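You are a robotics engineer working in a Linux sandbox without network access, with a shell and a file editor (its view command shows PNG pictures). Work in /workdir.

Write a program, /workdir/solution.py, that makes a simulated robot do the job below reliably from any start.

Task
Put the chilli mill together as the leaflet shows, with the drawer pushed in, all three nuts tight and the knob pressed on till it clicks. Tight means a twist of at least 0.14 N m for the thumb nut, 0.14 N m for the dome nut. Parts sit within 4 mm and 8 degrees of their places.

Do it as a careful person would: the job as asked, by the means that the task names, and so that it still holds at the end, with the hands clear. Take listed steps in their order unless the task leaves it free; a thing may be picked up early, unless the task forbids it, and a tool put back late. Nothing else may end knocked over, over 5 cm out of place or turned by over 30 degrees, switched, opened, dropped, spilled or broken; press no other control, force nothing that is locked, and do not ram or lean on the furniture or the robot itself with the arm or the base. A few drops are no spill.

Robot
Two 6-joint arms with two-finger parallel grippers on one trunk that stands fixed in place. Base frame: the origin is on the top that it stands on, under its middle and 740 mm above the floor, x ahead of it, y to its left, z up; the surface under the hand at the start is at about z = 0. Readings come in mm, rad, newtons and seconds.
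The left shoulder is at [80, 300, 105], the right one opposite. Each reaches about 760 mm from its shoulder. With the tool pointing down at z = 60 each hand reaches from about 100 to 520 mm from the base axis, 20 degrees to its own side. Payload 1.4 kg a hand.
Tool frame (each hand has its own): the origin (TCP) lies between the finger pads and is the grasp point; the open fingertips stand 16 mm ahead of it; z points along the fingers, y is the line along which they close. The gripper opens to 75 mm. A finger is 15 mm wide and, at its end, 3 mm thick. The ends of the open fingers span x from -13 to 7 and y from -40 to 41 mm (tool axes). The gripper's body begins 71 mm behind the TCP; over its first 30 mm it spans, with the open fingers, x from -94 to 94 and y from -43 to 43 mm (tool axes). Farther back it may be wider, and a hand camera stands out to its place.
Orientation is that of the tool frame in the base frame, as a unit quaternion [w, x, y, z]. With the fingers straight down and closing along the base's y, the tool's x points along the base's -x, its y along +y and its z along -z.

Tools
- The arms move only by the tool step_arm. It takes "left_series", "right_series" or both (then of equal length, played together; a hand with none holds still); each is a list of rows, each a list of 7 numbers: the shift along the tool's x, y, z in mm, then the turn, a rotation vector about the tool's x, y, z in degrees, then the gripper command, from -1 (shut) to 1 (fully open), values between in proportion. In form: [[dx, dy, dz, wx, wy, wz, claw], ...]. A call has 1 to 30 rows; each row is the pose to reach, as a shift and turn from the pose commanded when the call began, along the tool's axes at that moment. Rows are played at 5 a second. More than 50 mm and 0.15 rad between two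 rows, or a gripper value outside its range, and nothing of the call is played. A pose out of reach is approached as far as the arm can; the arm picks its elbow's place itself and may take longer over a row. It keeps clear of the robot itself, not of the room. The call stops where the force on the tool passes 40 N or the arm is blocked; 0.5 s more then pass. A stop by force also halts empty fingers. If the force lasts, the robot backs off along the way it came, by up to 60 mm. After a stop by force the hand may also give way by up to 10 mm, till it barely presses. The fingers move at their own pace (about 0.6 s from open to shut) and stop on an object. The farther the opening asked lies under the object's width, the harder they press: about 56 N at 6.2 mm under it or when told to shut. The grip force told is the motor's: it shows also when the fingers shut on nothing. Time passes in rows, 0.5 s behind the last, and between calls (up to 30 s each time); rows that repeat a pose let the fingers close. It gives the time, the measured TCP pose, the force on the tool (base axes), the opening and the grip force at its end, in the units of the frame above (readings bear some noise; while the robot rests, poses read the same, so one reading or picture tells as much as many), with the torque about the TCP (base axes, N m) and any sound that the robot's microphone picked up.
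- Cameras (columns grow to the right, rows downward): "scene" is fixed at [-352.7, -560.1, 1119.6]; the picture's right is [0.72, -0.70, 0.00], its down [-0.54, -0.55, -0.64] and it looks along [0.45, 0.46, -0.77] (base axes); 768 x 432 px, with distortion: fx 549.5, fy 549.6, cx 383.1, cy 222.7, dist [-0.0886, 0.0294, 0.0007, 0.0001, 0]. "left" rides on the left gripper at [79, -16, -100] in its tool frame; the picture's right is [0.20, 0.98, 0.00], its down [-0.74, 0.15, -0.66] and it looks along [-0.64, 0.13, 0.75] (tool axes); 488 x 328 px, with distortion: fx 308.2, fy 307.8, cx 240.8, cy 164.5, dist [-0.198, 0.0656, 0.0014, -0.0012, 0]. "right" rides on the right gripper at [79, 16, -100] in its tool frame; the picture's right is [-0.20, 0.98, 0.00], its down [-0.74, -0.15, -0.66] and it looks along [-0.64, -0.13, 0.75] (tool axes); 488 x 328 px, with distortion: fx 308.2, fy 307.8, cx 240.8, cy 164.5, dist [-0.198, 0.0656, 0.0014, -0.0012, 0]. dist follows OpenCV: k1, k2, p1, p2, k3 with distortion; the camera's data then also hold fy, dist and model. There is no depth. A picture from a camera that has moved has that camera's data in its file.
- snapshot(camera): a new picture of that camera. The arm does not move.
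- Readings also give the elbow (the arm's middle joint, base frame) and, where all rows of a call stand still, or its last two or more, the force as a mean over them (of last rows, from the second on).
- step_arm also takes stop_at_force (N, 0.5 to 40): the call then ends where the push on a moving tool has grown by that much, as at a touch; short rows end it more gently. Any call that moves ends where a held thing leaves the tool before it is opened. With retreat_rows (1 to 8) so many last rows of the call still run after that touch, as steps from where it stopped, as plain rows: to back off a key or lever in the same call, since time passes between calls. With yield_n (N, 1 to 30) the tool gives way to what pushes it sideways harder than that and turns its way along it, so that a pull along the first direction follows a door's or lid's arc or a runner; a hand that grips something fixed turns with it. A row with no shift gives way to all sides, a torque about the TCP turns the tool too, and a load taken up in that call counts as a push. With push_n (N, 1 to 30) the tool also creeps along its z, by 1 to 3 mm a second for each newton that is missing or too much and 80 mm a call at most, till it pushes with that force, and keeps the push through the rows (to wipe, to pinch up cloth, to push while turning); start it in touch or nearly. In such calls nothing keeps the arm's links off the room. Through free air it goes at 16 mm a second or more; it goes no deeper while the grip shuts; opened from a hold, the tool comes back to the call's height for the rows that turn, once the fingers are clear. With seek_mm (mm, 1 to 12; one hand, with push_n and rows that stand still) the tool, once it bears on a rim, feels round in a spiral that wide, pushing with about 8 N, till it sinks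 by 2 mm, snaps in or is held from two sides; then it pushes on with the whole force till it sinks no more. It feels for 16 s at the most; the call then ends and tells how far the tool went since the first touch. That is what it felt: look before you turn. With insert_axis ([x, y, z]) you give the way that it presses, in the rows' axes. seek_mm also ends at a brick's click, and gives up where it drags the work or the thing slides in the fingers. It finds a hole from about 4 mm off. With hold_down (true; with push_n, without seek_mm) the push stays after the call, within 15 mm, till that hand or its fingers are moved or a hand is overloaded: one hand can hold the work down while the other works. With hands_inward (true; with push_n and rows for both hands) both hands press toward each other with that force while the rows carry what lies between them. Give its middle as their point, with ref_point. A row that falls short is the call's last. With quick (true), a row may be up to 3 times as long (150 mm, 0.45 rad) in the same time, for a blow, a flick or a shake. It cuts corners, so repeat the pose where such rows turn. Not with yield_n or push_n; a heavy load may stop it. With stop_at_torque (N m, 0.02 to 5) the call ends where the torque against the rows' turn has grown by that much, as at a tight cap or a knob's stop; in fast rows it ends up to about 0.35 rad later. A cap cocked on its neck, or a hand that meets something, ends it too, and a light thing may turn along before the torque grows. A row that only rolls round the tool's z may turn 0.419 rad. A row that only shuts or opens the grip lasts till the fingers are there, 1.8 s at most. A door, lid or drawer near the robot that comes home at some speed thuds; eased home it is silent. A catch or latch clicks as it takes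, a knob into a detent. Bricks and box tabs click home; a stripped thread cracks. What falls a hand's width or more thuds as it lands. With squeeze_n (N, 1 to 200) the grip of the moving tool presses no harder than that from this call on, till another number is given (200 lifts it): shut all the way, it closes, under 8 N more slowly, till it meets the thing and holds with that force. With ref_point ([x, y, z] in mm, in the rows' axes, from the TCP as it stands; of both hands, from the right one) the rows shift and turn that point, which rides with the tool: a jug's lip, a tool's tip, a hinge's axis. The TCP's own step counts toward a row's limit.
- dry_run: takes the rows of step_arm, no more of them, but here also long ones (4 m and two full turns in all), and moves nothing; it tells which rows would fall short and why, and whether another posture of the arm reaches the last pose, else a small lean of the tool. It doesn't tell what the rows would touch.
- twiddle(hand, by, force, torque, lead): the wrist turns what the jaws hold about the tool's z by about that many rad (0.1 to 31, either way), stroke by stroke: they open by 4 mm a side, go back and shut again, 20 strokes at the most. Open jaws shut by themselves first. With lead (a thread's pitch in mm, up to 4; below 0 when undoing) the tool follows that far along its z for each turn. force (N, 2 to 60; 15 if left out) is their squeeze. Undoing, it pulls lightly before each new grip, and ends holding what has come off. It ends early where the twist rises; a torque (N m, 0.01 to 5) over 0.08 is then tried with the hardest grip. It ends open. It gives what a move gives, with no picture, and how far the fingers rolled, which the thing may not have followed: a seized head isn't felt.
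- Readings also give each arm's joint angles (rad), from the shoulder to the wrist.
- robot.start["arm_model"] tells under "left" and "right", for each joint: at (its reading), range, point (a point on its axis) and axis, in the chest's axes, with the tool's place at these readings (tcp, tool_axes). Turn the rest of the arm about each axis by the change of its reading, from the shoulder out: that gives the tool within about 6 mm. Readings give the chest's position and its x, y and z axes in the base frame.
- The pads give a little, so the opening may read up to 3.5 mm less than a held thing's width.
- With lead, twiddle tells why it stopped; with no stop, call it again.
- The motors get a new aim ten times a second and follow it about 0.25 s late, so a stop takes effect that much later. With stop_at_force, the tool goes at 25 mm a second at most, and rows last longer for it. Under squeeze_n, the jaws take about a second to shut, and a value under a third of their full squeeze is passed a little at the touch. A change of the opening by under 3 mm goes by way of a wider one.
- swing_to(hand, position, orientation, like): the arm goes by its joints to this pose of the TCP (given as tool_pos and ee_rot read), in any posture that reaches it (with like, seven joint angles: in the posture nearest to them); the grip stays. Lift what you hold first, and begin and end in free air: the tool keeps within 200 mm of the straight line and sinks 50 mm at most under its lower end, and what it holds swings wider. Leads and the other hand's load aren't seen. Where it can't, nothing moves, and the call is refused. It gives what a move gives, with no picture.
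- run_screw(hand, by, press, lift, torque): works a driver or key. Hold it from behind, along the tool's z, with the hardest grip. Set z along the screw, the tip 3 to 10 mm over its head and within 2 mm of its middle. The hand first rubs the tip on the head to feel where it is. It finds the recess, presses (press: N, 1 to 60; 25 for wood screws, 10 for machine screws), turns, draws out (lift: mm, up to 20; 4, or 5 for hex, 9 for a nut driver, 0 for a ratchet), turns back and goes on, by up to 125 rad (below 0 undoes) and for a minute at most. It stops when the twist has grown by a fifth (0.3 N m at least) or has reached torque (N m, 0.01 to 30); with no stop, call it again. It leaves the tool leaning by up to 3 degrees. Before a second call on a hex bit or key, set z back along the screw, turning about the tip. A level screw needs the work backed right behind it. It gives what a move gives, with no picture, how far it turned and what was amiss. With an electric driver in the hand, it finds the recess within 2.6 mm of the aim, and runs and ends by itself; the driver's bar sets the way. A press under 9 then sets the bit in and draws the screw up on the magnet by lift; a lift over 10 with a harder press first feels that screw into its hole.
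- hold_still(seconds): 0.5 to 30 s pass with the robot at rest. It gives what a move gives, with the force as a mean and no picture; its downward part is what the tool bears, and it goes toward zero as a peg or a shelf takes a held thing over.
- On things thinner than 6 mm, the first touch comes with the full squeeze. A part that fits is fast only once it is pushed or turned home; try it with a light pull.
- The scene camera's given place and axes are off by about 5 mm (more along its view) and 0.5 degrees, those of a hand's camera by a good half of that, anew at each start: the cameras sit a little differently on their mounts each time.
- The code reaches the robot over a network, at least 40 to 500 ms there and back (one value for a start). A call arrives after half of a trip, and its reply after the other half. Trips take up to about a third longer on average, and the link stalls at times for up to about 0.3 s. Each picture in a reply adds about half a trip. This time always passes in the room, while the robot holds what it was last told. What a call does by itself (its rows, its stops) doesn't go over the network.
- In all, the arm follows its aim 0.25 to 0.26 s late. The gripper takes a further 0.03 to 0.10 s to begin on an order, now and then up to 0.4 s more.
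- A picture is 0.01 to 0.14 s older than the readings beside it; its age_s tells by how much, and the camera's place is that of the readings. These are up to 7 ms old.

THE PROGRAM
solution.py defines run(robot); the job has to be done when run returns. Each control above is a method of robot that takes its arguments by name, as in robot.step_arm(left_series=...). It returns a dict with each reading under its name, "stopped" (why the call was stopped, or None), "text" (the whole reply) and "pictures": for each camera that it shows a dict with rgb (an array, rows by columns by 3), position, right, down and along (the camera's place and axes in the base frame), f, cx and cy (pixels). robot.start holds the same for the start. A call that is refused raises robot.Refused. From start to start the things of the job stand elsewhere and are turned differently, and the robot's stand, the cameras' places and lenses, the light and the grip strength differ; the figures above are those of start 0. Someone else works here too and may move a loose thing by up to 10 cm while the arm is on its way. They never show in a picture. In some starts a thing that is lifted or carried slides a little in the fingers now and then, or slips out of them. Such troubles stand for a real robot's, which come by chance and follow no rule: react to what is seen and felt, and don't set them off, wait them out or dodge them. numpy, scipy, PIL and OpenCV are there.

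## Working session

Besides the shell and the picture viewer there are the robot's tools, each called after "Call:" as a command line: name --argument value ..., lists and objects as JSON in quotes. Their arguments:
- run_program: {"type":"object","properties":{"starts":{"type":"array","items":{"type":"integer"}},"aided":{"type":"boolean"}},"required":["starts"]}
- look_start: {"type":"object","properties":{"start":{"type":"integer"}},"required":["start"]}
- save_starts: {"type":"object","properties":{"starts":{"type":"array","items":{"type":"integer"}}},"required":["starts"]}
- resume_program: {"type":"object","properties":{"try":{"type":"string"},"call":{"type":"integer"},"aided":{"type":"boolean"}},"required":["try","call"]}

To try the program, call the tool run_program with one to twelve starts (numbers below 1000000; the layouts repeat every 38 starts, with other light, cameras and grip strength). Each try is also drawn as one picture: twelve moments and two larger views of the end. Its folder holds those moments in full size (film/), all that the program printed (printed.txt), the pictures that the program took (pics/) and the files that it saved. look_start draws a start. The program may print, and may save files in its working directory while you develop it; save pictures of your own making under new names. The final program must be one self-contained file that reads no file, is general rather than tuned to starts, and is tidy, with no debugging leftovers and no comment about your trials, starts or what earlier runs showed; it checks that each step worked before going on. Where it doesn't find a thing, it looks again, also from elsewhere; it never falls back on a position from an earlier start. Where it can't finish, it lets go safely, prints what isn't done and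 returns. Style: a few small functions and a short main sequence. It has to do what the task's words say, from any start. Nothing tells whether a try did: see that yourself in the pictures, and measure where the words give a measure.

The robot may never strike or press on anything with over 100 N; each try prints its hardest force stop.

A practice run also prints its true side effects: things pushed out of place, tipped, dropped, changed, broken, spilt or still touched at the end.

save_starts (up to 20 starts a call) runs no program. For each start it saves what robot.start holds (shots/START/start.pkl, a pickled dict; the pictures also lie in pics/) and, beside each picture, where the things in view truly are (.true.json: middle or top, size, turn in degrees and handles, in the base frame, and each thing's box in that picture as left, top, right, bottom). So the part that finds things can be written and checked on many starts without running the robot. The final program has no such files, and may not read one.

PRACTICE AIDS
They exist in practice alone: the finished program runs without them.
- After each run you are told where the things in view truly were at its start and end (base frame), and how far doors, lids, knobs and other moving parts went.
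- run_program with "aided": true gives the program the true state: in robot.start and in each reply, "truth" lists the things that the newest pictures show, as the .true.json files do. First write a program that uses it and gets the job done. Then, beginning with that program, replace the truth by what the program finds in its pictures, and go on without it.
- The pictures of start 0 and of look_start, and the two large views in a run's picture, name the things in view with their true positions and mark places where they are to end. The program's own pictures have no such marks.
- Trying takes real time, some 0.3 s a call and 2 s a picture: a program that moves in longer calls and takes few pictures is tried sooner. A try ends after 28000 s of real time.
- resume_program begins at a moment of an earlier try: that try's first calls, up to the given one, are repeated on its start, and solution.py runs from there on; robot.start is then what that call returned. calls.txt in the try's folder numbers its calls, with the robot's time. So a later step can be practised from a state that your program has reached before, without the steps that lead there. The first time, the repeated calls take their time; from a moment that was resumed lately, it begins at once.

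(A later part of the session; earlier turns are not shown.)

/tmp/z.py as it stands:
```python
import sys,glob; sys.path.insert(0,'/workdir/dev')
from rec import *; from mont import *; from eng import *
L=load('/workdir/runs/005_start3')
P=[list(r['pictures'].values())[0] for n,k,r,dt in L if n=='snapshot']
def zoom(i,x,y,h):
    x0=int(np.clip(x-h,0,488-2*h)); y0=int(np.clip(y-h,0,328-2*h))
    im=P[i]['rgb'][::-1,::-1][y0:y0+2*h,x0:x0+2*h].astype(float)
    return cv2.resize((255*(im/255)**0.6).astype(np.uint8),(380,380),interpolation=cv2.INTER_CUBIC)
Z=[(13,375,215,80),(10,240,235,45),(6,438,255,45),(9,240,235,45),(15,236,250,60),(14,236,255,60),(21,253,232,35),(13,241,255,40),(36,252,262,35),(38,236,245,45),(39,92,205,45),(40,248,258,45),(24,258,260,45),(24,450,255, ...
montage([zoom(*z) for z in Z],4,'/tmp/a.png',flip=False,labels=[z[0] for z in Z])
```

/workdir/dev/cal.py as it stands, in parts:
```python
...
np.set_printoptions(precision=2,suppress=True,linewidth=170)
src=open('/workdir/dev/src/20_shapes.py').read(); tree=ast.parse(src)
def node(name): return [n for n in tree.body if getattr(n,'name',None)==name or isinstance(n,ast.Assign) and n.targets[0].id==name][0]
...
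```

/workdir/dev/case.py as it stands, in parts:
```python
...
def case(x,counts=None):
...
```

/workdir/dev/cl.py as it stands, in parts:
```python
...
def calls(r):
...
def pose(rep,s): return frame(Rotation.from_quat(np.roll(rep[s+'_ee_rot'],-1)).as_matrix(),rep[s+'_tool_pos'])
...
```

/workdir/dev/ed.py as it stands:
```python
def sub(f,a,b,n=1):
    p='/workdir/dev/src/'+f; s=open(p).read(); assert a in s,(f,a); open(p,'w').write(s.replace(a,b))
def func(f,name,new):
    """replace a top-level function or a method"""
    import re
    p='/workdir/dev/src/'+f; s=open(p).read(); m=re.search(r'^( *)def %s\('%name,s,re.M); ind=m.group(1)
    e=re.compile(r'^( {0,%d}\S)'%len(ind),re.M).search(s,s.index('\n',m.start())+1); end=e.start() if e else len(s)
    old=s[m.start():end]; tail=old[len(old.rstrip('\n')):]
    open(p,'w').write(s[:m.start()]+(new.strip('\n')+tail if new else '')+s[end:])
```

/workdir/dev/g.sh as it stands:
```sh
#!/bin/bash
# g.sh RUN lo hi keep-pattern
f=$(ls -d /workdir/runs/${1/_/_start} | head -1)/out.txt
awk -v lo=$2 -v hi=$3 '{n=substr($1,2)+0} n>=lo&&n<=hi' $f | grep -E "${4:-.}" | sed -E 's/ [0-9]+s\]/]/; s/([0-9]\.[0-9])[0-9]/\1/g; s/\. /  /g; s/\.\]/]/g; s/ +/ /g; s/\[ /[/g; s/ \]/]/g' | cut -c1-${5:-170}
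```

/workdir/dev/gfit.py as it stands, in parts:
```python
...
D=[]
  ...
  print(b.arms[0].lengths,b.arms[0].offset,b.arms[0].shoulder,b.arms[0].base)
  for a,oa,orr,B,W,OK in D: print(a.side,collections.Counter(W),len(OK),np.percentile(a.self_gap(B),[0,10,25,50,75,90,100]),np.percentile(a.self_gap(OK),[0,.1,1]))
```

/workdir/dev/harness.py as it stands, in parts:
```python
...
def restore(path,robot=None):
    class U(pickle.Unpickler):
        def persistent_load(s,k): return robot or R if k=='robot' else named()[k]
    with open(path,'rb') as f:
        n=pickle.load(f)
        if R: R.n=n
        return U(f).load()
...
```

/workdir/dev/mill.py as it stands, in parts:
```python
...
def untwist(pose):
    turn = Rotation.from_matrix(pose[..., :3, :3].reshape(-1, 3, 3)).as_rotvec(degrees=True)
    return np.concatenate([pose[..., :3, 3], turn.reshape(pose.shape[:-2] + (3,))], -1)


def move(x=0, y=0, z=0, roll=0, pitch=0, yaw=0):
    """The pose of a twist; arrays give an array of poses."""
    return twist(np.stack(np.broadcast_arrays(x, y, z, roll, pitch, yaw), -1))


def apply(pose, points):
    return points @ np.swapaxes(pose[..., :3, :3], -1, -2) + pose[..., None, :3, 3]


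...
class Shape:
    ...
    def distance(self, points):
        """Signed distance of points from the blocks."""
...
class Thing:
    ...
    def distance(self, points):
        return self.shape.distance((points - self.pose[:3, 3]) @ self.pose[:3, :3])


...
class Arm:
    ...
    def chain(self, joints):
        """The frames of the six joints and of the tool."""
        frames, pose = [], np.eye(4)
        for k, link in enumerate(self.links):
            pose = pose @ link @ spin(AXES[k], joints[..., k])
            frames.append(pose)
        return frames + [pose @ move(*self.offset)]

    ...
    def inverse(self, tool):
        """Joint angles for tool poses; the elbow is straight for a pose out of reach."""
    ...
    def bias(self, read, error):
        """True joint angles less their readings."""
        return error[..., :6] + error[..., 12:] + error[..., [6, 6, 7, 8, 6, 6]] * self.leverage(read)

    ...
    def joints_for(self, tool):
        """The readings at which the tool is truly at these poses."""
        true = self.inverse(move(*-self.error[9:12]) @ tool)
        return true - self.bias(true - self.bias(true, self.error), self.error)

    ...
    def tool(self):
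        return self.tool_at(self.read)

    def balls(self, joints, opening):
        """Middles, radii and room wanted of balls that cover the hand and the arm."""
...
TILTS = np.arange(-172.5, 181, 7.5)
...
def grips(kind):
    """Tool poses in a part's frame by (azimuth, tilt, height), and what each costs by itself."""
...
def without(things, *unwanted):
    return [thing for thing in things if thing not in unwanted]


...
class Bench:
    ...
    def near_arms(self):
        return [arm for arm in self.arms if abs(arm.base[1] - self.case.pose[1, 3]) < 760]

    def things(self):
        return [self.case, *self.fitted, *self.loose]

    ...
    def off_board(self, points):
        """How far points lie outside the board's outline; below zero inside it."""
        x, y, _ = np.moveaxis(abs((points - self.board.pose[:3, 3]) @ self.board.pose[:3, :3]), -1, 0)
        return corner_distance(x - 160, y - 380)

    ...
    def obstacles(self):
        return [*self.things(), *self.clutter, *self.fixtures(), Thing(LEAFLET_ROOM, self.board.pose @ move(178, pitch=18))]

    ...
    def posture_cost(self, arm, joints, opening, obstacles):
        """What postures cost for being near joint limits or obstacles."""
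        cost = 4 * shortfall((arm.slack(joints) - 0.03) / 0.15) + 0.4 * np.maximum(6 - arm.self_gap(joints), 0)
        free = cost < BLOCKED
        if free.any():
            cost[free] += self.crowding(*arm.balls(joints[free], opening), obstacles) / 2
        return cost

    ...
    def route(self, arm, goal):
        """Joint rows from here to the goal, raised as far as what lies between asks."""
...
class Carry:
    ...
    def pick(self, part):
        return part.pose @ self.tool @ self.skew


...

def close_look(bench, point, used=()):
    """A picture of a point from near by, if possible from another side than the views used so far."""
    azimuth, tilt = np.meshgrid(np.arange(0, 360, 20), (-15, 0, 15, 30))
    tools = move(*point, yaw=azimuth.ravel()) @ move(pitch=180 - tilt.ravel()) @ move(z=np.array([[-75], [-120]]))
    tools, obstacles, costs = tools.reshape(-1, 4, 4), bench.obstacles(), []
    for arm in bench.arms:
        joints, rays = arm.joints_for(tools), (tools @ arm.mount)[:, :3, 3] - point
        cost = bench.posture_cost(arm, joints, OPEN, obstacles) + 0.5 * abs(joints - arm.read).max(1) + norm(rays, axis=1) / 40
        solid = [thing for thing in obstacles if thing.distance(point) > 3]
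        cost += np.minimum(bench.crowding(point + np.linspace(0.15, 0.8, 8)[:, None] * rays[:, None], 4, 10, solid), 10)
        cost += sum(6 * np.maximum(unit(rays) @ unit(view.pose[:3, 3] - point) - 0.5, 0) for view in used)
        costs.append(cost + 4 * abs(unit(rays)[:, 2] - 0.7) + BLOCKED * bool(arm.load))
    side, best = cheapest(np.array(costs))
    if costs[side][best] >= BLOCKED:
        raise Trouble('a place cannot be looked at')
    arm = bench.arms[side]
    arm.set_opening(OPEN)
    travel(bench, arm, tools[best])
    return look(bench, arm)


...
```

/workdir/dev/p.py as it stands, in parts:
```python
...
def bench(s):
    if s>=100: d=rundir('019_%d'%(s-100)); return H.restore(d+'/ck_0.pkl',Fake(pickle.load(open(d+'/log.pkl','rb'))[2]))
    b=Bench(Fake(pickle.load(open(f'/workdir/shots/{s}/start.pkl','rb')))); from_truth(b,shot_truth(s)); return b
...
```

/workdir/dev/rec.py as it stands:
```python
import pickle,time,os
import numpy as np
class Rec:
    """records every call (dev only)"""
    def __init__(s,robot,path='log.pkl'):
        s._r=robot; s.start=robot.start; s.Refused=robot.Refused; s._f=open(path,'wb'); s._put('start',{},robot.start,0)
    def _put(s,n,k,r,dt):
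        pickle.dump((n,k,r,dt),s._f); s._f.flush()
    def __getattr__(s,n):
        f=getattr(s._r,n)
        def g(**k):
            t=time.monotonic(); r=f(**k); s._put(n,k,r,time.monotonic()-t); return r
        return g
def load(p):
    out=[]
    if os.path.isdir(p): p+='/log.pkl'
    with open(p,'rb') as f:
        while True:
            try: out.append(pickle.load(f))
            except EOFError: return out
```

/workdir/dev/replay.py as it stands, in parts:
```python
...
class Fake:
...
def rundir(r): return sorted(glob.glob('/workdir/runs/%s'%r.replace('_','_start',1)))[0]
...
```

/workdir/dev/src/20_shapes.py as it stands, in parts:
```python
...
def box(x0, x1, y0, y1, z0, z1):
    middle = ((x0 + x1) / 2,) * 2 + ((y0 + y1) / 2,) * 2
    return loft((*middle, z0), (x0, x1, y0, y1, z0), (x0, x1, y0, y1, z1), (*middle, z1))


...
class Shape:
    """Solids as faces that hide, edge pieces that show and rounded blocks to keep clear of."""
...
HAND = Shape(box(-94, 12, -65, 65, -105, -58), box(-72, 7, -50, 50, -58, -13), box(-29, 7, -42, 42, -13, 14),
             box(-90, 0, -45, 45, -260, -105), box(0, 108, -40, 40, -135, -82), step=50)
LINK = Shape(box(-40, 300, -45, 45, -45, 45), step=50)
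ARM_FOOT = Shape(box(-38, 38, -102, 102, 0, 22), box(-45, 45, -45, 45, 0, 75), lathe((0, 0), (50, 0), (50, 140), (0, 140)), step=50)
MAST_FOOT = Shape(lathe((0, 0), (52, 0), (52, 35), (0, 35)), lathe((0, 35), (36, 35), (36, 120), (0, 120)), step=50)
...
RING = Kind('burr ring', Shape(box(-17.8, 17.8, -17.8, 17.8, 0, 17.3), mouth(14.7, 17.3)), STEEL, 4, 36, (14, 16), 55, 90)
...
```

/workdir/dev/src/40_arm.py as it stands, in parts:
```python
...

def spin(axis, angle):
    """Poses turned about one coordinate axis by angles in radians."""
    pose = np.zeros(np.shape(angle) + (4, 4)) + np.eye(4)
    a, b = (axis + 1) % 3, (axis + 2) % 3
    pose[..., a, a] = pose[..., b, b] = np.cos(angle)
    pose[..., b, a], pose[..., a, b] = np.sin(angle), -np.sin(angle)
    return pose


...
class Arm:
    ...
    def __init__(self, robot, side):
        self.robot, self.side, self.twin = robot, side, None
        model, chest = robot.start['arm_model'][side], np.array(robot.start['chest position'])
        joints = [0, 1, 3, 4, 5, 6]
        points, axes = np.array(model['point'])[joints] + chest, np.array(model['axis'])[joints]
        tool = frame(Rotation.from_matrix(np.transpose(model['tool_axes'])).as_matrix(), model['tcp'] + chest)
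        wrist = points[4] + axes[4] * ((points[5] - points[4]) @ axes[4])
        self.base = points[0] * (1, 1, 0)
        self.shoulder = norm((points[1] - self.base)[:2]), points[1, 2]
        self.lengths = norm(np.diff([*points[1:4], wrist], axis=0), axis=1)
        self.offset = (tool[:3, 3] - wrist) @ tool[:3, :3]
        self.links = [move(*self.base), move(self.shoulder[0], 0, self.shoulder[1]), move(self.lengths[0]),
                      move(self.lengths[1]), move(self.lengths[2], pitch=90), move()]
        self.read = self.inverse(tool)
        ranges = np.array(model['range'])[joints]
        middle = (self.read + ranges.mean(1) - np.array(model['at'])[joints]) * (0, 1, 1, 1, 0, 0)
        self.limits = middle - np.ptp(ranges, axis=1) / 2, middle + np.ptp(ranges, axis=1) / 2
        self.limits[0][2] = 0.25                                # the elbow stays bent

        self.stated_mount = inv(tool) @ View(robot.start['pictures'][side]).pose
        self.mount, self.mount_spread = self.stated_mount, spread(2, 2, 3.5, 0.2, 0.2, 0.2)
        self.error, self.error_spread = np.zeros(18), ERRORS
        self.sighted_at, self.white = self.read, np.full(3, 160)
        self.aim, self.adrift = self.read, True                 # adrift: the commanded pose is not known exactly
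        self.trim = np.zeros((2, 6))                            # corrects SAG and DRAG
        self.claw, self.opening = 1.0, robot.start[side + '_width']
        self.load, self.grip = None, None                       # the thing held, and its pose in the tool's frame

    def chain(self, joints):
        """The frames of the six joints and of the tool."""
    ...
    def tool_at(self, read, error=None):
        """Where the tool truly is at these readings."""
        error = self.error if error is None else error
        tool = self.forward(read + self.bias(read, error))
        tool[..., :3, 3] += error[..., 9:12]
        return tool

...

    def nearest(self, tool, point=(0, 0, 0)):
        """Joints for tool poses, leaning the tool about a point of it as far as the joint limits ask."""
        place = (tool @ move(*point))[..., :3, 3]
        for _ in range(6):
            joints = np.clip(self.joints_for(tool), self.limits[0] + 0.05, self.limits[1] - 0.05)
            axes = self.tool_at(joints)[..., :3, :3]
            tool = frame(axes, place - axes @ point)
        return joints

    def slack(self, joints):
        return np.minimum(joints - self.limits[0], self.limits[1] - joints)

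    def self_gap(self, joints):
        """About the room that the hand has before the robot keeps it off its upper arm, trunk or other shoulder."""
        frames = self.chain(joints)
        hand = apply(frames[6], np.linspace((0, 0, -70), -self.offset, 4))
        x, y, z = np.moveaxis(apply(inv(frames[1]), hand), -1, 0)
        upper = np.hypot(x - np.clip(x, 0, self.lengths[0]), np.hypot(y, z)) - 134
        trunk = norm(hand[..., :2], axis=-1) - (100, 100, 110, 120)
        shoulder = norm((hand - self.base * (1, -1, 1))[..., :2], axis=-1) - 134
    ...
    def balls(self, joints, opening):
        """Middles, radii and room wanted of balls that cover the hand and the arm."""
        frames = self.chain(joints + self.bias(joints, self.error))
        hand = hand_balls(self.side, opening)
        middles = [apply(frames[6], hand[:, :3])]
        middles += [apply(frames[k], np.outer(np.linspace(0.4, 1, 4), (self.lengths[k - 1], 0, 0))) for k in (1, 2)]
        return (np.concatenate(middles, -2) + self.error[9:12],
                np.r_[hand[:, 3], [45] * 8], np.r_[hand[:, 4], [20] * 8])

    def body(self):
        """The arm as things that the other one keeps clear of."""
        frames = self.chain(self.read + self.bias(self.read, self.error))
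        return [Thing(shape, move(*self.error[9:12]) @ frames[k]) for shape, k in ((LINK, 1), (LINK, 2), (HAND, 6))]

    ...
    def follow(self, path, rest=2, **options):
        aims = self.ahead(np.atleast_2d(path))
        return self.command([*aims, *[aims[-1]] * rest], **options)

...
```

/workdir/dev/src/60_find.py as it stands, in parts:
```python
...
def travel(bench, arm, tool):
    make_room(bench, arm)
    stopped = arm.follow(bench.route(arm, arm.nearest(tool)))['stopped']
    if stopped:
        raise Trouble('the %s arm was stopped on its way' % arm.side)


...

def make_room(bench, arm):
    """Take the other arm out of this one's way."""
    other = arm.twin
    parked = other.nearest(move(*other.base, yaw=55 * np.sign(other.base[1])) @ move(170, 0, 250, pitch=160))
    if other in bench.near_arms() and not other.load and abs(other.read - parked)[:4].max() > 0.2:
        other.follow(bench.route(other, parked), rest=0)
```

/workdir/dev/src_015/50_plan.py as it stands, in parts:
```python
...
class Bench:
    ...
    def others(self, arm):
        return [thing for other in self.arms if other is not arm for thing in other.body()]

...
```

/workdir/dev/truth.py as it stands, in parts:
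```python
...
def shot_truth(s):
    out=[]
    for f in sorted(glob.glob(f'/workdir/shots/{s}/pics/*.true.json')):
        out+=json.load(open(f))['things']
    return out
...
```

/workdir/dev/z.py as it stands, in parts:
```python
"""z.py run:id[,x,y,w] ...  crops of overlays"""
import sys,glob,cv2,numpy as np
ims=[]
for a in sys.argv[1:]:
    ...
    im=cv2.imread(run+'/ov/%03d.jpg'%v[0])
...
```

View /tmp/a.png

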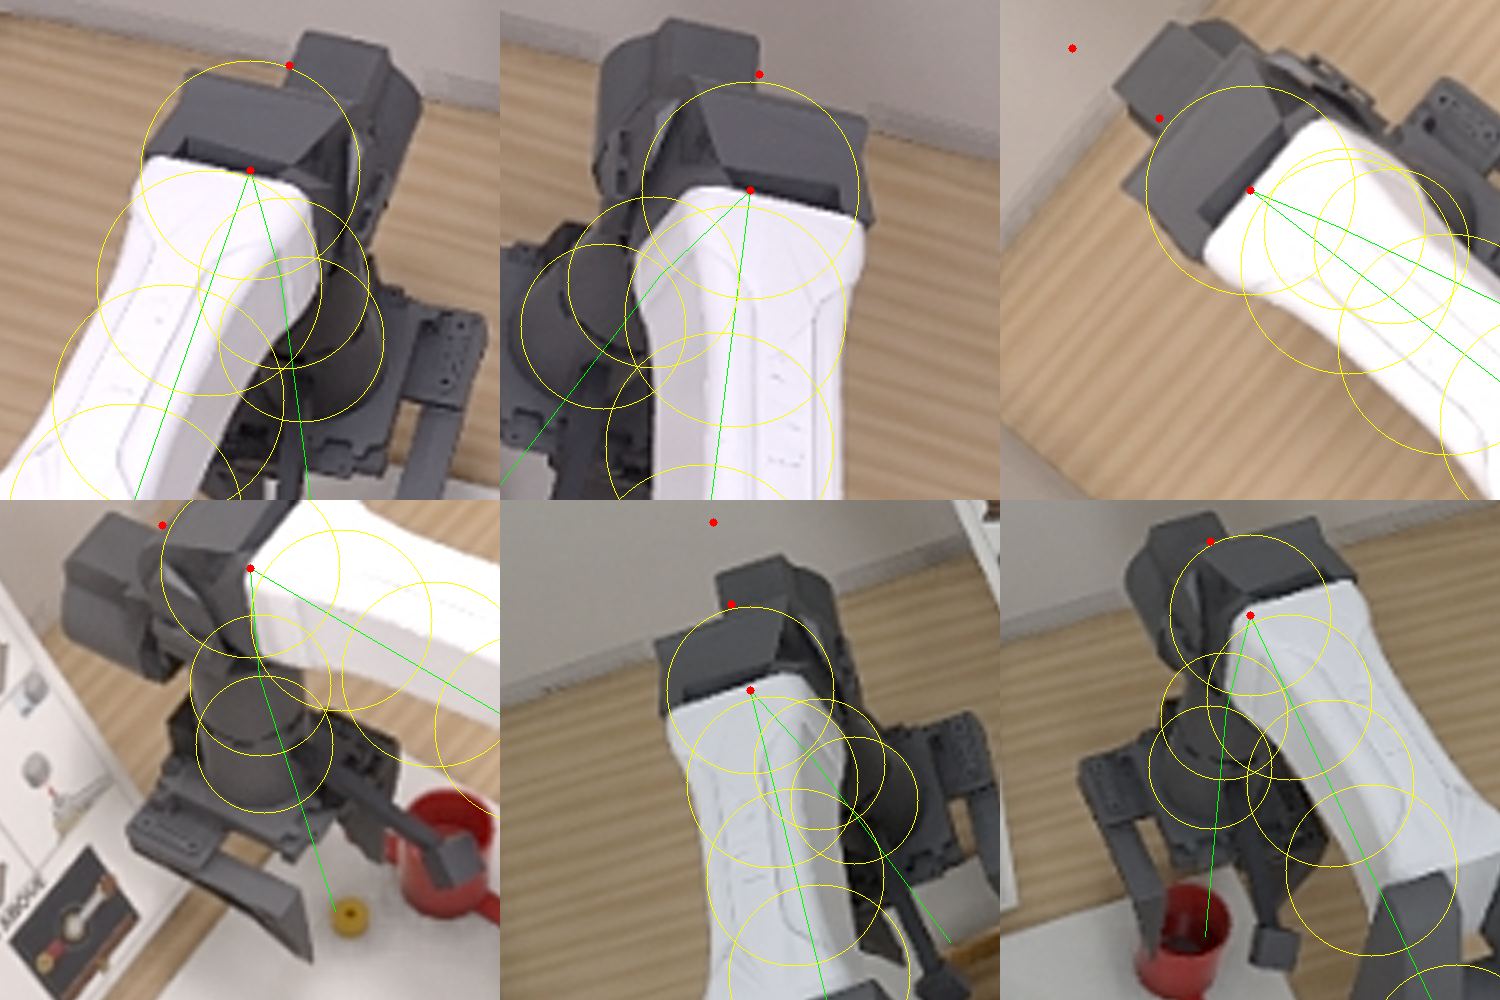

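```bash
cd /workdir/dev; cat > /tmp/t.py <<'E'
import sys; sys.path.insert(0,'/workdir/dev')
from cl import *
np.set_printoptions(precision=1)
for r,ck,ns,k in (('020_50','ck_5_806',(798,800,804),1),('020_47','ck_2_165',(156,158,162),0)):
    L=calls(rundir(r)); b=H.restore(rundir(r)+'/'+ck+'.pkl',Fake(L[0][2])); a=b.arms[k]
    for n in ns:
        q=a.inverse(pose(L[n][2],a.side)); f=a.chain(q+a.bias(q,a.error)); P=apply(f[3],np.array([[74,0,50],[74,0,75],[60,0,75.]]))+a.error[9:12]; print(n,P.round().tolist(),np.min([t.distance(P) for t in b.things()],0))
r='020_43'; L=calls(rundir(r)); b=H.restore(rundir(r)+'/ck_8_531.pkl',Fake(L[0][2])); a=b.arms[0]; c=[p for p in b.loose if p.kind is CRANK][0]; carry=c.failed[0][0]
print(untwist(c.pose),b.off_board(c.pose[:3,3]),untwist(b.board.pose),untwist(carry.pick(c)),a.tool[:3,3])
for op in (48,42,38,33.6):
    q=a.joints_for(carry.pick(c))[None]; P,rad,room=a.balls(q,op); d=b.board.distance(P[0])-rad; print(op,d.min(),P[0][d.argmin()],b.posture_cost(a,q,op,without(b.obstacles(),c)))
P,rad,room=a.balls(a.read[None],48); d=b.board.distance(P[0])-rad; print(d.min(),P[0][d.argmin()],np.min([t.distance(P[0])-rad for t in b.things()],1))
E
python /tmp/t.py
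```

```text
798 [[253.0, -51.0, 139.0], [265.0, -35.0, 123.0], [270.0, -28.0, 134.0]] [50.1 33.3 44.3]
800 [[248.0, -57.0, 130.0], [260.0, -39.0, 117.0], [264.0, -33.0, 128.0]] [43.3 27.1 38.6]
804 [[247.0, -57.0, 128.0], [260.0, -40.0, 116.0], [264.0, -34.0, 128.0]] [42.3 26.2 37.7]
156 [[275.0, 71.0, 149.0], [289.0, 56.0, 134.0], [294.0, 50.0, 145.0]] [58.9 42.4 46.8]
158 [[266.0, 83.0, 131.0], [281.0, 67.0, 119.0], [286.0, 62.0, 131.0]] [41.2 29.  41.1]
162 [[267.0, 84.0, 128.0], [281.0, 68.0, 116.0], [286.0, 63.0, 128.0]] [38.1 25.9 38.1]
[156.4  23.4   1.2   0.1   0.5 -54.1] 13.32193442644018 [328.8 -53.1   0.1  -0.   -0.   -0.7] [159.   27.   18.5 143.   76.1 -38.5] [161.8  28.7  25.2]
48 -4.605519508212659 [179.   11.3   4.1] [521.1]
42 -4.630222500747497 [176.5  13.    4.1] [521.1]
38 -4.64669116243739 [174.9  14.1   4.2] [520.9]
33.6 -4.3875833532076225 [173.1  15.3   4.2] [514.3]
0.9496849198365411 [182.1  13.   11.1] [ 32.5  50.3 106.   95.1  77.3  75.5 144.4  92.1 108.8  11.7 137.  216.2]
```

```bash
cd /workdir/dev; cat truth.py p.py; python - <<'E'
import sys; sys.path.insert(0,'/workdir/dev')
from truth import *
import collections
d=collections.defaultdict(list)
for s in range(38):
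    c=[t for t in shot_truth(s) if t['name']=='mill case']
    d[tuple(c[0]['centre'][:2]) if c else None].append(s)
for k,v in d.items(): print(k,v)
E
```

```text
import json,glob,numpy as np
import mill; from mill import *
NAMES={'burr ring':(RING,(0,0,9)),'burr spindle':(SPINDLE,(0,0,61)),'crank knob':(KNOB,(0,0,18)),'dome nut':(DOME,(0,0,10)),'hopper lid':(LID,(0,0,10.5)),'mill crank':(CRANK,(0,-37.5,13)),'mill drawer':(DRAWER,(5.6,0,21)),'mill hopper':(HOPPER,(0,0,29)),'spacer ring':(SPACER,(0,0,5.5)),'thumb nut':(NUT,(0,0,7.5))}
def shot_truth(s):
    out=[]
    for f in sorted(glob.glob(f'/workdir/shots/{s}/pics/*.true.json')):
        out+=json.load(open(f))['things']
    return out
def from_truth(b,truth):
    seen=set(); b.loose=[]
    for t in truth:
        key=(t['name'],*np.round(t['centre']))
        if key in seen: continue
        seen.add(key); P=move(*t['centre'],yaw=wrap(t['yaw']+90))
        if t['name']=='mill case': b.case=Thing(CASE,P@move(5.5,0,-49))
        elif 'board' in t['name']: b.board=Thing(BOARD,P@move(z=-5))
        elif t['name'] in NAMES:
            k,c=NAMES[t['name']]
            if t.get('tilt'): P=move(*t['centre'])@move(pitch=-t['tilt'])@move(yaw=wrap(t['yaw']+90))
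            b.loose.append(Thing(k.shape,P@move(*-np.array(c)),k))
        elif 'dish' in t['name']: b.clutter.append(Thing(Shape(box(-62,62,-100,100,0,35),step=50),move(*t['centre'][:2])))
import sys; sys.path.insert(0,'/workdir/dev')
from replay import *
import pickle,time
def way(b,seat):
    G=b.case.pose@move(*seat.place)
    return G@move([-64,-103,-103],[0,18,-18],[0,5,5],yaw=[0,-11,11]) if seat.kind is DRAWER else lifted(G,seat.gates[0].height+seat.hover+6)
def bench(s):
    if s>=100: d=rundir('019_%d'%(s-100)); return H.restore(d+'/ck_0.pkl',Fake(pickle.load(open(d+'/log.pkl','rb'))[2]))
    b=Bench(Fake(pickle.load(open(f'/workdir/shots/{s}/start.pkl','rb')))); from_truth(b,shot_truth(s)); return b
if __name__=='__main__':
  for s in map(int,sys.argv[1:]):
    b=bench(s); out=[]; t=time.time()
    for f,seat in STEPS:
        kind=seat.kind; ps=[p for p in b.loose if p.kind is kind]; G=b.case.pose@move(*seat.place)
        if not ps: out.append('-'); b.fitted.append(Thing(kind.shape,G,kind)); continue
        p=ps[0]; txt=kind.name[:3]
        try:
            for k in range(3):
                c=plan(b,p,way(b,seat)); txt+=' %s%.0f/%d'%(c.arm.side[0],c.cost,180-lean(c.tool))
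                if c.final and c.cost<BLOCKED: break
                txt+='s%d>%d'%(lean(c.skew),lean(c.goal)); p.pose=c.goal if lean(c.goal)>kind.tipping else b.resting(p.shape,move(*c.goal[:3,3],yaw=heading(c.goal)))
                if c.cost>=BLOCKED: raise Trouble
        except Trouble: txt+=' XXX'
        if not(c.final and c.cost<3 and k==0): out.append(txt)
        b.loose.remove(p); p.pose=G; b.fitted.append(p)
    print(s,'%.0fs'%(time.time()-t),' | '.join(out),flush=True)
(310.0, 10.0) [0, 2, 3, 7, 8, 9, 11, 15, 19, 22, 25, 29, 31, 32]
(260.0, 10.0) [1]
(310.0, 110.0) [4, 10, 13, 14, 21, 23, 34, 35]
(310.0, -40.0) [5, 30]
(310.0, 60.0) [6, 20, 24]
(310.0, -90.0) [12, 16, 17, 18, 26, 33, 36]
(310.0, 410.0) [27]
(310.0, 510.0) [28]
(310.0, 210.0) [37]
```

```bash
cd /workdir/dev; for a in "48 177 314" "50 361 551" "71 228 760"; do set -- $a; echo == $1; python - $1 $2 $3 <<'E'
import sys; sys.path.insert(0,'/workdir/dev')
from cl import *
s,lo,hi=map(int,sys.argv[1:]); L=calls(rundir('020_%d'%s)); last=None; seen=[]
for n in range(lo,min(hi,len(L))):
    for t in L[n][2].get('truth',[]):
        if 'spindle' in t['name'] and L[n][0]=='snapshot':
            k=(tuple(t['centre']),t['yaw'],t['tilt'])
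            if k!=last: print(n,k)
            last=k; seen.append(n)
print(seen)
E
./g.sh 020_$1 $2 $3 'identify|close_look|TROUBLE' 90 | grep -E 'spindle|close_look|TROUBLE' | sed 's/close_look/cl/' | tr '\n' ' ' | cut -c1-1500; echo; done
```

```text
== 48
177 ((342.0, 160.0, 96.0), 151.0, 90)
[177, 179, 181, 183, 185, 187, 193, 197, 208, 216, 218, 221, 223, 225, 236, 238, 240, 242, 251, 254, 256, 258, 279, 281, 284, 292, 294, 296, 303, 309]
[177] TROUBLE the spindle is not on its seat [177] cl [307 112 137] [179] cl [307 112 99] [181] identify [324 152 99] True -> spindle [331 161 99] lean 92 0.4 [181] identify [307 112 99] True -> spindle [330 161 99] lean 92 0.4 [210] cl [504 168 9] [212] cl [504 168 9] [214] cl [380 212 19] [216] cl [380 212 19] [218] cl [208 -304 9] [221] cl [208 -304 9] [223] cl [308 -336 9] [225] cl [504 224 9] [228] cl [504 300 9] [230] cl [452 244 19] [232] cl [504 44 9] [234] cl [307 112 99] [264] cl [504 28 9] [266] cl [504 28 9] [269] cl [504 316 9] [272] cl [504 316 9] [274] cl [204 -304 9] [277] cl [204 -304 9] [279] cl [304 -332 9] [281] cl [504 172 9] [284] cl [272 -300 9] [287] cl [504 -52 9] [289] cl [388 204 19] [292] TROUBLE the spindle is not found [292] cl [307 112 137] [294] cl [307 112 99] [296] identify [324 148 99] True -> spindle [331 165 102] lean 85 0.5 [314] TROUBLE the left arm does not get to its place 

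== 50
361 ((275.0, -48.0, 96.0), -137.0, 90)
533 ((267.0, -55.0, 121.0), -140.0, 94)
535 ((319.0, -90.0, 169.0), -155.0, 1)
544 ((303.0, 64.0, 77.0), 115.0, 3)
[361, 364, 367, 369, 371, 373, 375, 377, 379, 381, 383, 386, 388, 391, 393, 396, 399, 402, 405, 408, 410, 412, 414, 416, 419, 421, 423, 425, 427, 429, 431, 434, 436, 438, 441, 443, 445, 447, 449, 451, 453, 455, 458, 460, 462, 464, 466, 469, 472, 474, 476, 479, 482, 484, 486, 489, 491, 493, 495, 497, 500, 502, 504, 512, 518, 524, 530, 533, 535, 544]
[361] cl [320 -98 137] [364] cl [320 -98 137] [367] TROUBLE the spindle is not on its seat [367] cl [320 -98 137] [369] cl [320 -98 99] [399] cl [518 25 9] [402] cl [518 25 9] [405] cl [210 -577 9] [408] cl [210 -577 9] [410] cl [247 -509 9] [412] cl [247 -509 9] [414] cl [335 -534 9] [416] cl [73 -196 9] [417] cl [320 -98 99] [443] cl [335 -550 9] [445] cl [335 -550 9] [447] cl [247 -509 9] [449] cl [247 -509 9] [451] cl [210 -577 9] [453] cl [210 -577 9] [455] cl [77 -196 9] [456] TROUBLE the spindle is not found [456] cl [320 -98 137] [458] cl [320 -98 99] [484] cl [311 -566 9] [486] cl [311 -566 9] [489] cl [331 -518 9] [491] cl [331 -518 9] [493] cl [247 -505 9] [495] cl [247 -505 9] [497] cl [518 17 9] [500] cl [517 -107 9] [502] cl [69 -196 9] [502] cl [320 -98 99] [504] identify [310 -78 99] True -> spindle [281 -53 99] lean 87 0.4 [540] TROUBLE the right arm does not get to its place [551] cl [306 61 19] 

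== 71
231 ((364.0, -89.0, 101.0), -127.0, 81)
284 ((363.0, -89.0, 101.0), -126.0, 81)
527 ((360.0, -76.0, 100.0), -120.0, 81)
533 ((360.0, -70.0, 96.0), -65.0, 90)
542 ((361.0, -72.0, 96.0), -77.0, 90)
736 ((372.0, -73.0, 97.0), -15.0, 130)
738 ((421.0, -113.0, 29.0), -178.0, 85)
[231, 236, 238, 240, 242, 244, 246, 248, 250, 252, 255, 257, 260, 262, 265, 267, 270, 272, 274, 276, 278, 281, 284, 286, 289, 291, 293, 295, 297, 299, 302, 305, 307, 309, 311, 313, 315, 318, 321, 323, 325, 327, 329, 331, 333, 336, 338, 340, 342, 344, 346, 348, 350, 354, 357, 360, 362, 364, 366, 369, 372, 374, 377, 379, 382, 384, 386, 388, 390, 392, 394, 396, 398, 401, 403, 405, 407, 409, 411, 414, 416, 418, 421, 423, 426, 428, 431, 433, 435, 437, 439, 441, 443, 445, 447, 452, 454, 456, 458, 460, 462, 464, 466, 469, 471, 473, 476, 478, 480, 482, 485, 487, 490, 492, 494, 496, 498, 500, 502, 504, 506, 513, 527, 533, 535, 542, 544, 546, 548, 550, 552, 556, 558, 561, 564, 566, 569, 571, 574, 576, 578, 580, 582, 585, 588, 590, 592, 594, 597, 599, 601, 603, 605, 607, 609, 611, 613, 615, 618, 620, 623, 625, 627, 629, 631, 633, 635, 637, 639, 641, 645, 647, 649, 651, 653, 655, 659, 661, 663, 666, 669, 671, 673, 675, 677, 679, 681, 683, 685, 687, 689, 691, 694, 696, 698, 700, 702, 704, 706, 708, 710, 713, 716, 718, 720, 722, 724, 726, 729, 731, 734, 736, 738, 740, 742, 745, 747, 749, 751, 753, 755, 759]
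[228] cl [304 -88 137] [231] cl [304 -88 137] [236] TROUBLE the spindle is not on its seat [236] cl [304 -88 137] [238] cl [352 -73 99] [240] cl [304 -88 99] [265] identify [502 -16 9] True -> spindle [546 41 18] lean 106 0.4 [265] cl [502 -16 9] [267] cl [502 -16 9] [270] cl [502 -280 9] [272] cl [502 -280 9] [274] cl [218 -500 9] [276] cl [218 -500 9] [278] cl [386 -48 19] [281] cl [502 -92 9] [284] cl [322 -560 9] [286] cl [82 192 9] [289] cl [502 -196 9] [291] cl [304 -88 99] [293] identify [330 -88 99] True -> spindle [347 -89 104] lean 85 0.4 [318] cl [322 -552 9] [321] cl [322 -552 9] [323] cl [318 -504 9] [325] cl [318 -504 9] [327] cl [502 -288 9] [329] cl [502 -288 9] [331] cl [202 -508 9] [333] cl [502 32 9] [336] cl [386 -56 19] [338] cl [502 -72 9] [340] cl [94 -220 9] [342] TROUBLE the spindle is not found [342] cl [304 -88 137] [344] cl [304 -88 99] [346] identify [330 -84 99] True -> spindle [346 -85 102] lean 89 0.4 [354] identify [502 -272 9] False -> spindle [503 -231 62] lean 4 0.5 [377] identify [502 -40 9] True -> spindle [480 -46 18] lean 97 0.4 [377] identify [502 -280 9] True -> spindle [513 -295 12] lean 96 0.4 [377] cl [502 -40 9] [379] cl [502 -40 9] [382] cl [502 -280 9] [384] cl [502 -280 9] [386] cl [502 -336 9] [388] cl [502 -336 9] [390] cl [318 -556 9] [392] cl [222 -492 9] [394] cl [502 -188 9] [396] cl [502 -88 9] [398] cl [66 -192 9] [399] cl [304 -88 99] [428] cl [198 -568 9] [431] cl [198 -568 9] [433] cl [202 -508 9] [435] cl [202 -508 
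```

```bash
cd /workdir/dev; python z.py 020_48:179 020_48:181 020_48:236 020_50:369 020_50:371 020_50:419 020_71:238 020_71:240 020_71:293
```

```text
(no output)
```

View /tmp/a.png

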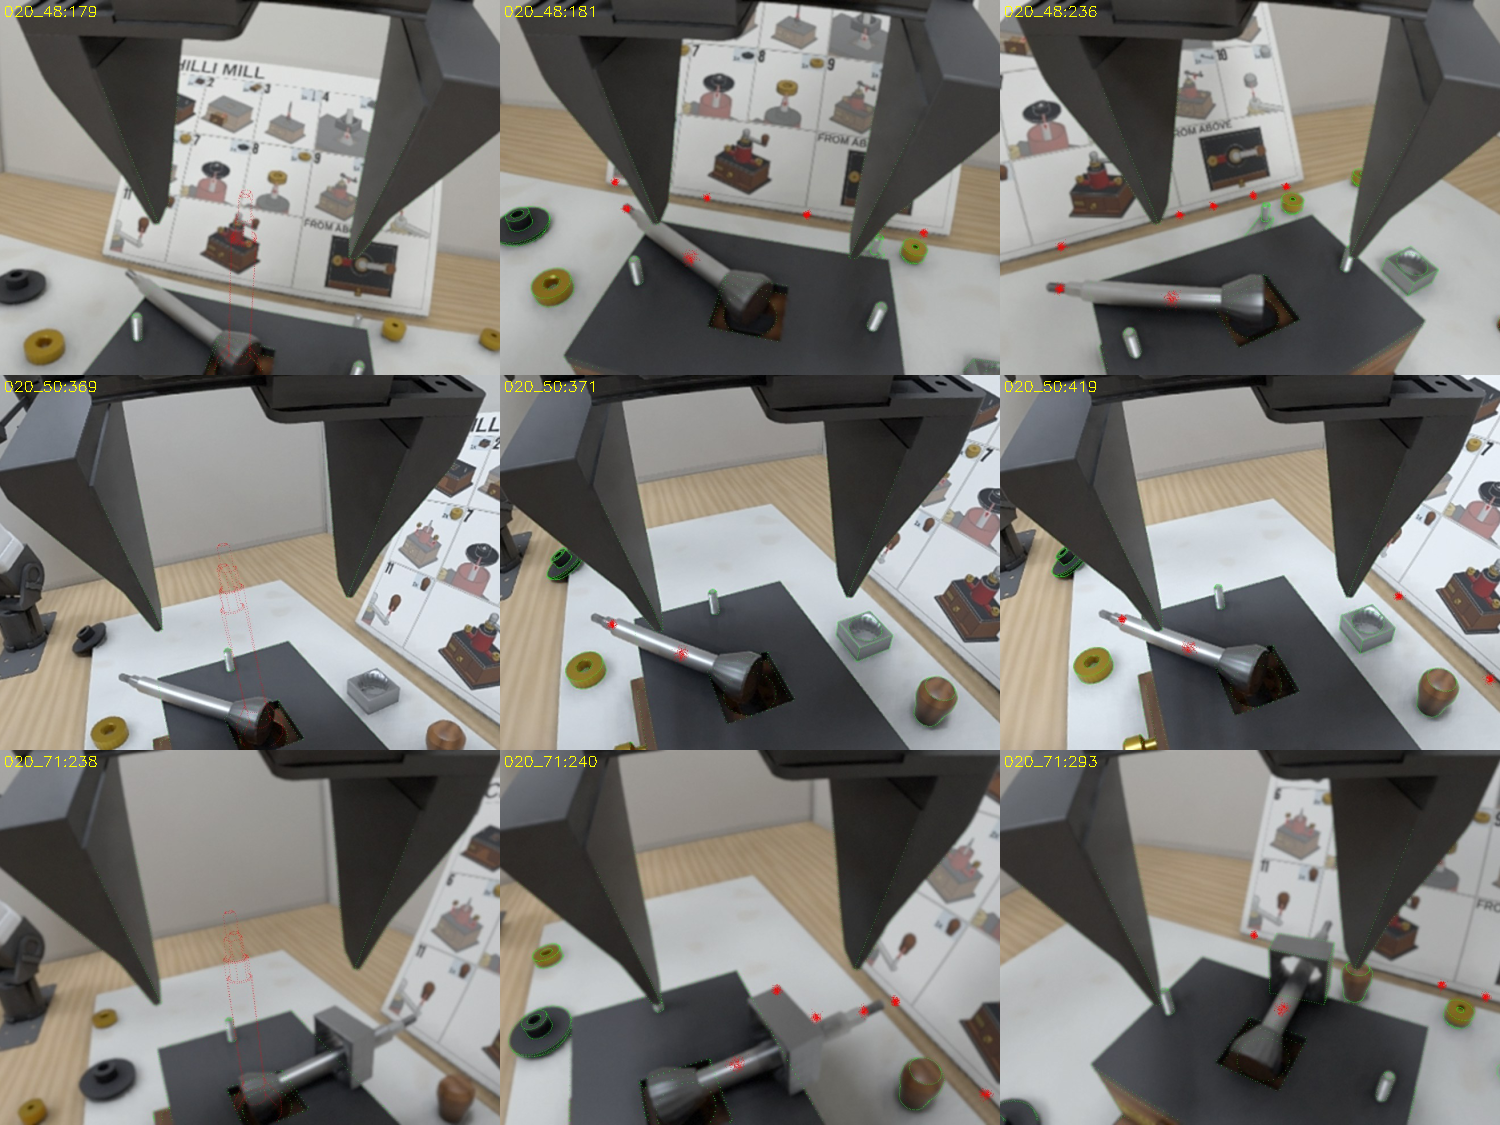

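```bash
cd /workdir/dev; cp -r src src_020; cat > /tmp/e.py <<'E'
import sys; sys.path.insert(0,'/workdir/dev')
from ed import *
F='40_arm.py'
sub(F,'''

def spin(axis, angle):''','''
# Rods that the robot keeps apart, as (frame, start, end, radius): foot, shoulder, upper arm, forearm, wrist, hand.
RODS = [(7, (16, 84, 38), (16, -84, 38), 26), (0, (6, 0, 91), (14, 0, 103), 55), (1, (27, 0, -11), (226, 0, 22), 38),
        (2, (-36, 0, -21), (250, 0, -22), 53), (3, (0, 0, -33), (74, 0, 74), 31), (6, (-44, 0, -168), (-44, 0, -166), 35),
        *((6, (1, 37 * side, 15), (x, 57 * side, -63), 3) for side in (1, -1) for x in (3, -98)),
        (6, (-41, 63, -65), (-41, -63, -65), 1)]
MAST_RODS = np.array([(-6, 0, 6), (10, 0, 69)]), np.array([(2, 0, 13), (-203, 0, 531)]), np.array([61, 20])


def rod_gap(some, others):
    """The least gap between two sets of rods, each given as (starts, extents, radii)."""
    u, v, w = some[1][..., None, :], others[1][..., None, :, :], some[0][..., None, :] - others[0][..., None, :, :]
    uu, uv, vv, uw, vw = (np.einsum('...k,...k', a, b) for a, b in ((u, u), (u, v), (v, v), (u, w), (v, w)))
    s = np.clip((uv * vw - uw * vv) / (uu * vv - uv ** 2 + 1e-6), 0, 1)
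    t = np.clip((uv * s + vw) / vv, 0, 1)
    s = np.clip((uv * t - uw) / uu, 0, 1)
    return (norm(w + s[..., None] * u - t[..., None] * v, axis=-1) - some[2][:, None] - others[2]).min((-1, -2))


def spin(axis, angle):''')
func(F,'nearest','''
    def nearest(self, tool, point=(0, 0, 0)):
        """Joints for tool poses; where the joint limits ask for it, the tool leans about a point of it."""
        low, high = self.limits[0] + 0.05, self.limits[1] - 0.05
        joints, wanted = self.joints_for(tool), tool @ move(*point)

        def miss(joints):
            return untwist(inv(wanted) @ self.tool_at(joints) @ move(*point)) * (1, 1, 1, 0.3, 0.3, 0.3)

        for _ in range(10 * np.any((joints < low) | (joints > high))):
            joints = np.clip(joints, low, high)
            error = miss(joints)[..., None]
            slopes = (np.stack([miss(joints + step) for step in 1e-4 * np.eye(6)], -2) - error[..., None, :, 0]) / 1e-4
            downhill = -(slopes @ error)[..., 0]
            slopes *= ~np.where(downhill < 0, joints <= low, joints >= high)[..., None]
            step = np.linalg.solve(slopes @ np.swapaxes(slopes, -1, -2) + 30 * np.eye(6), slopes @ error)[..., 0]
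            joints = joints - step / np.maximum(abs(step).max(-1, keepdims=True) / 0.25, 1)
        return np.clip(joints, low, high)
''')
func(F,'self_gap','''
    def rods(self, joints, which=slice(None)):
        frames = self.chain(joints) + [spin(2, 0 * joints[..., 0]) @ move(*self.base)]
        y = -np.sign(self.base[1])
        rods = [*RODS, (6, (87, 16 * y, -110), (82, 27 * y, -112), 12)][which]
        ends = np.stack([apply(frames[k], np.array([start, end])) for k, start, end, _ in rods], -3)
        return ends[..., 0, :], ends[..., 1, :] - ends[..., 0, :], np.array([rod[3] for rod in rods])

    def self_gap(self, joints):
        """About the room that is left before the robot keeps the arm off itself, the mast or the other arm."""
        rods, other = self.rods(joints), self.twin.rods(self.twin.read if self.twin.load else self.twin.parked)
        trunk, hand, limb = ([rods[0][..., k, :], rods[1][..., k, :], rods[2][k]] for k in (slice(3), slice(5, None), slice(3, None)))
        return np.minimum(rod_gap(hand, trunk), rod_gap(limb, [np.concatenate(both) for both in zip(other, MAST_RODS)]))
''')
sub(F,"def rods(self, joints, which=slice(None)):","def rods(self, joints):")
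sub(F,"(82, 27 * y, -112), 12)][which]","(82, 27 * y, -112), 12)]")
sub(F,'''        self.load, self.grip = None, None                       # the thing held, and its pose in the tool's frame
''','''        self.load, self.grip = None, None                       # the thing held, and its pose in the tool's frame
        self.parked = self.nearest(move(*self.base, yaw=55 * np.sign(self.base[1])) @ move(170, 0, 250, pitch=160))
''')
sub(F,'''        return (np.concatenate(middles, -2) + self.error[9:12],
                np.r_[hand[:, 3], [45] * 8], np.r_[hand[:, 4], [20] * 8])''','''        middles += [apply(frames[3], np.array([(74, 0, 40), (74, 0, 75)]))]
        return (np.concatenate(middles, -2) + self.error[9:12],
                np.r_[hand[:, 3], [45] * 8, 37, 37], np.r_[hand[:, 4], [20] * 10])''')
sub(F,"for shape, k in ((LINK, 1), (LINK, 2), (HAND, 6))]","for shape, k in ((LINK, 1), (LINK, 2), (WRIST, 3), (HAND, 6))]")
sub('20_shapes.py',"ARM_FOOT =","WRIST = Shape(box(35, 110, -35, 35, 0, 110), step=50)\nARM_FOOT =")
func('60_find.py','make_room','''
def make_room(bench, arm):
    """Take the other arm out of this one's way."""
    other = arm.twin
    if other in bench.near_arms() and not other.load and abs(other.read - other.parked)[:4].max() > 0.2:
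        other.follow(bench.route(other, other.parked), rest=0)
''')
E
python /tmp/e.py; python build.py; cat > /tmp/t.py <<'E'
import sys,time; sys.path.insert(0,'/workdir/dev')
from gfit import *
np.set_printoptions(precision=2)
for a,oa,orr,B,W,OK in D:
    a.twin.parked=oa; t=time.time(); g=a.self_gap(OK); print(np.percentile(a.self_gap(B),[0,2,10,50,90,98]),np.percentile(g,[0,.1,1]),len(OK),time.time()-t)
r='020_48'; b=H.restore(rundir(r)+'/ck_2.pkl',Fake(st)); a=b.arms[1]
for z in (180,195,210,220,230,280):
    for yaw in (0,90,180,270):
        T=b.case.pose@move(z=z,yaw=yaw)@grips(RING)[0][0,np.argmin(abs(TILTS-37.5)),0]
        if abs(np.degrees(np.arctan2(*(-T[1::-1,0])))-90)<10: t=time.time(); q=a.nearest(T); print(z,q,untwist(inv(T)@a.tool_at(q)),time.time()-t)
for T in (move(300,-300,250,pitch=180),move(200,-300,300,pitch=180),move(600,-300,250,pitch=180),move(300,-300,400,pitch=170),move(300,-300,100,yaw=170)@move(pitch=170)): q=a.nearest(T); print(q,untwist(inv(T)@a.tool_at(q)))
print(b.arms[0].nearest(move(*b.arms[0].base,yaw=55)@move(170,0,250,pitch=160)),D[0][1])
E
python /tmp/t.py
```

```text
[-6.65 -5.78 -3.89 -0.66  3.43 13.17] [-14.07  -3.32   0.95] 6522 0.2971062660217285
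[-9.12 -8.51 -5.38 -0.96  3.38 11.98] [-12.97  -5.67   0.87] 6264 0.217698335647583
[-13.55  -7.38  -4.95  -0.97   3.97  16.44] [-11.78  -4.8    0.16] 9649 0.36144375801086426
[-10.35  -8.31  -5.03  -1.14   2.98   6.72] [-16.59  -5.36   0.08] 9171 0.30211710929870605
[-14.32  -6.35  -4.99   0.85   4.89  10.44] [-13.09  -8.49  -1.15] 12175 0.4253981113433838
[-11.92  -7.6   -5.7   -0.8    3.27   7.8 ] [-14.7   -6.09  -0.85] 13964 0.49300622940063477
180 [ 0.92 -1.02  0.6   1.47 -0.37 -0.52] [-0. -0.  0.  0. -0. -0.] 0.0008046627044677734
195 [ 0.92 -0.97  0.45  1.57 -0.37 -0.52] [-0. -0.  0.  0. -0. -0.] 0.0006487369537353516
210 [ 0.92 -0.92  0.3   1.66 -0.37 -0.52] [ 2.52  0.51  2.21  0.04 -0.06  0.18] 0.025873899459838867
220 [ 0.92 -0.94  0.3   1.64 -0.37 -0.51] [ 0.06  0.12 -0.16  1.28 -2.11 -0.24] 0.026149988174438477
230 [ 0.92 -0.93  0.3   1.67 -0.37 -0.51] [13.69  2.53 12.57  0.23 -0.37  1.  ] 0.025845050811767578
280 [ 0.92 -0.95  0.3   1.67 -0.37 -0.46] [41.09  5.48 42.27  0.58 -1.43  3.21] 0.025800704956054688
[ 0.   -1.67  1.19  1.73  0.02  0.02] [  0.38  -0.01   6.3    0.39 -19.95  -0.01]
[-0.   -2.19  1.34  1.73  0.02  0.01] [ -0.54  -0.02   0.76   1.09 -40.94   0.  ]
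[ 0.01 -0.89  0.3   1.33  0.02  0.02] [  8.87   0.07  -5.72   0.48 -48.33  -0.1 ]
[ 0.   -1.61  0.49  1.73  0.02  0.02] [-41.66  -0.73 -19.94   0.88 -46.49  -0.1 ]
[ 0.33 -1.55  1.74  1.63  0.3  -2.01] [ -0.3   -0.58   0.05 -17.51  12.37  34.55]
[ 0.94 -2.03  1.41  1.73  0.01 -0.08] [-0.96 -2.07  1.46  1.74  0.02 -0.01]
```

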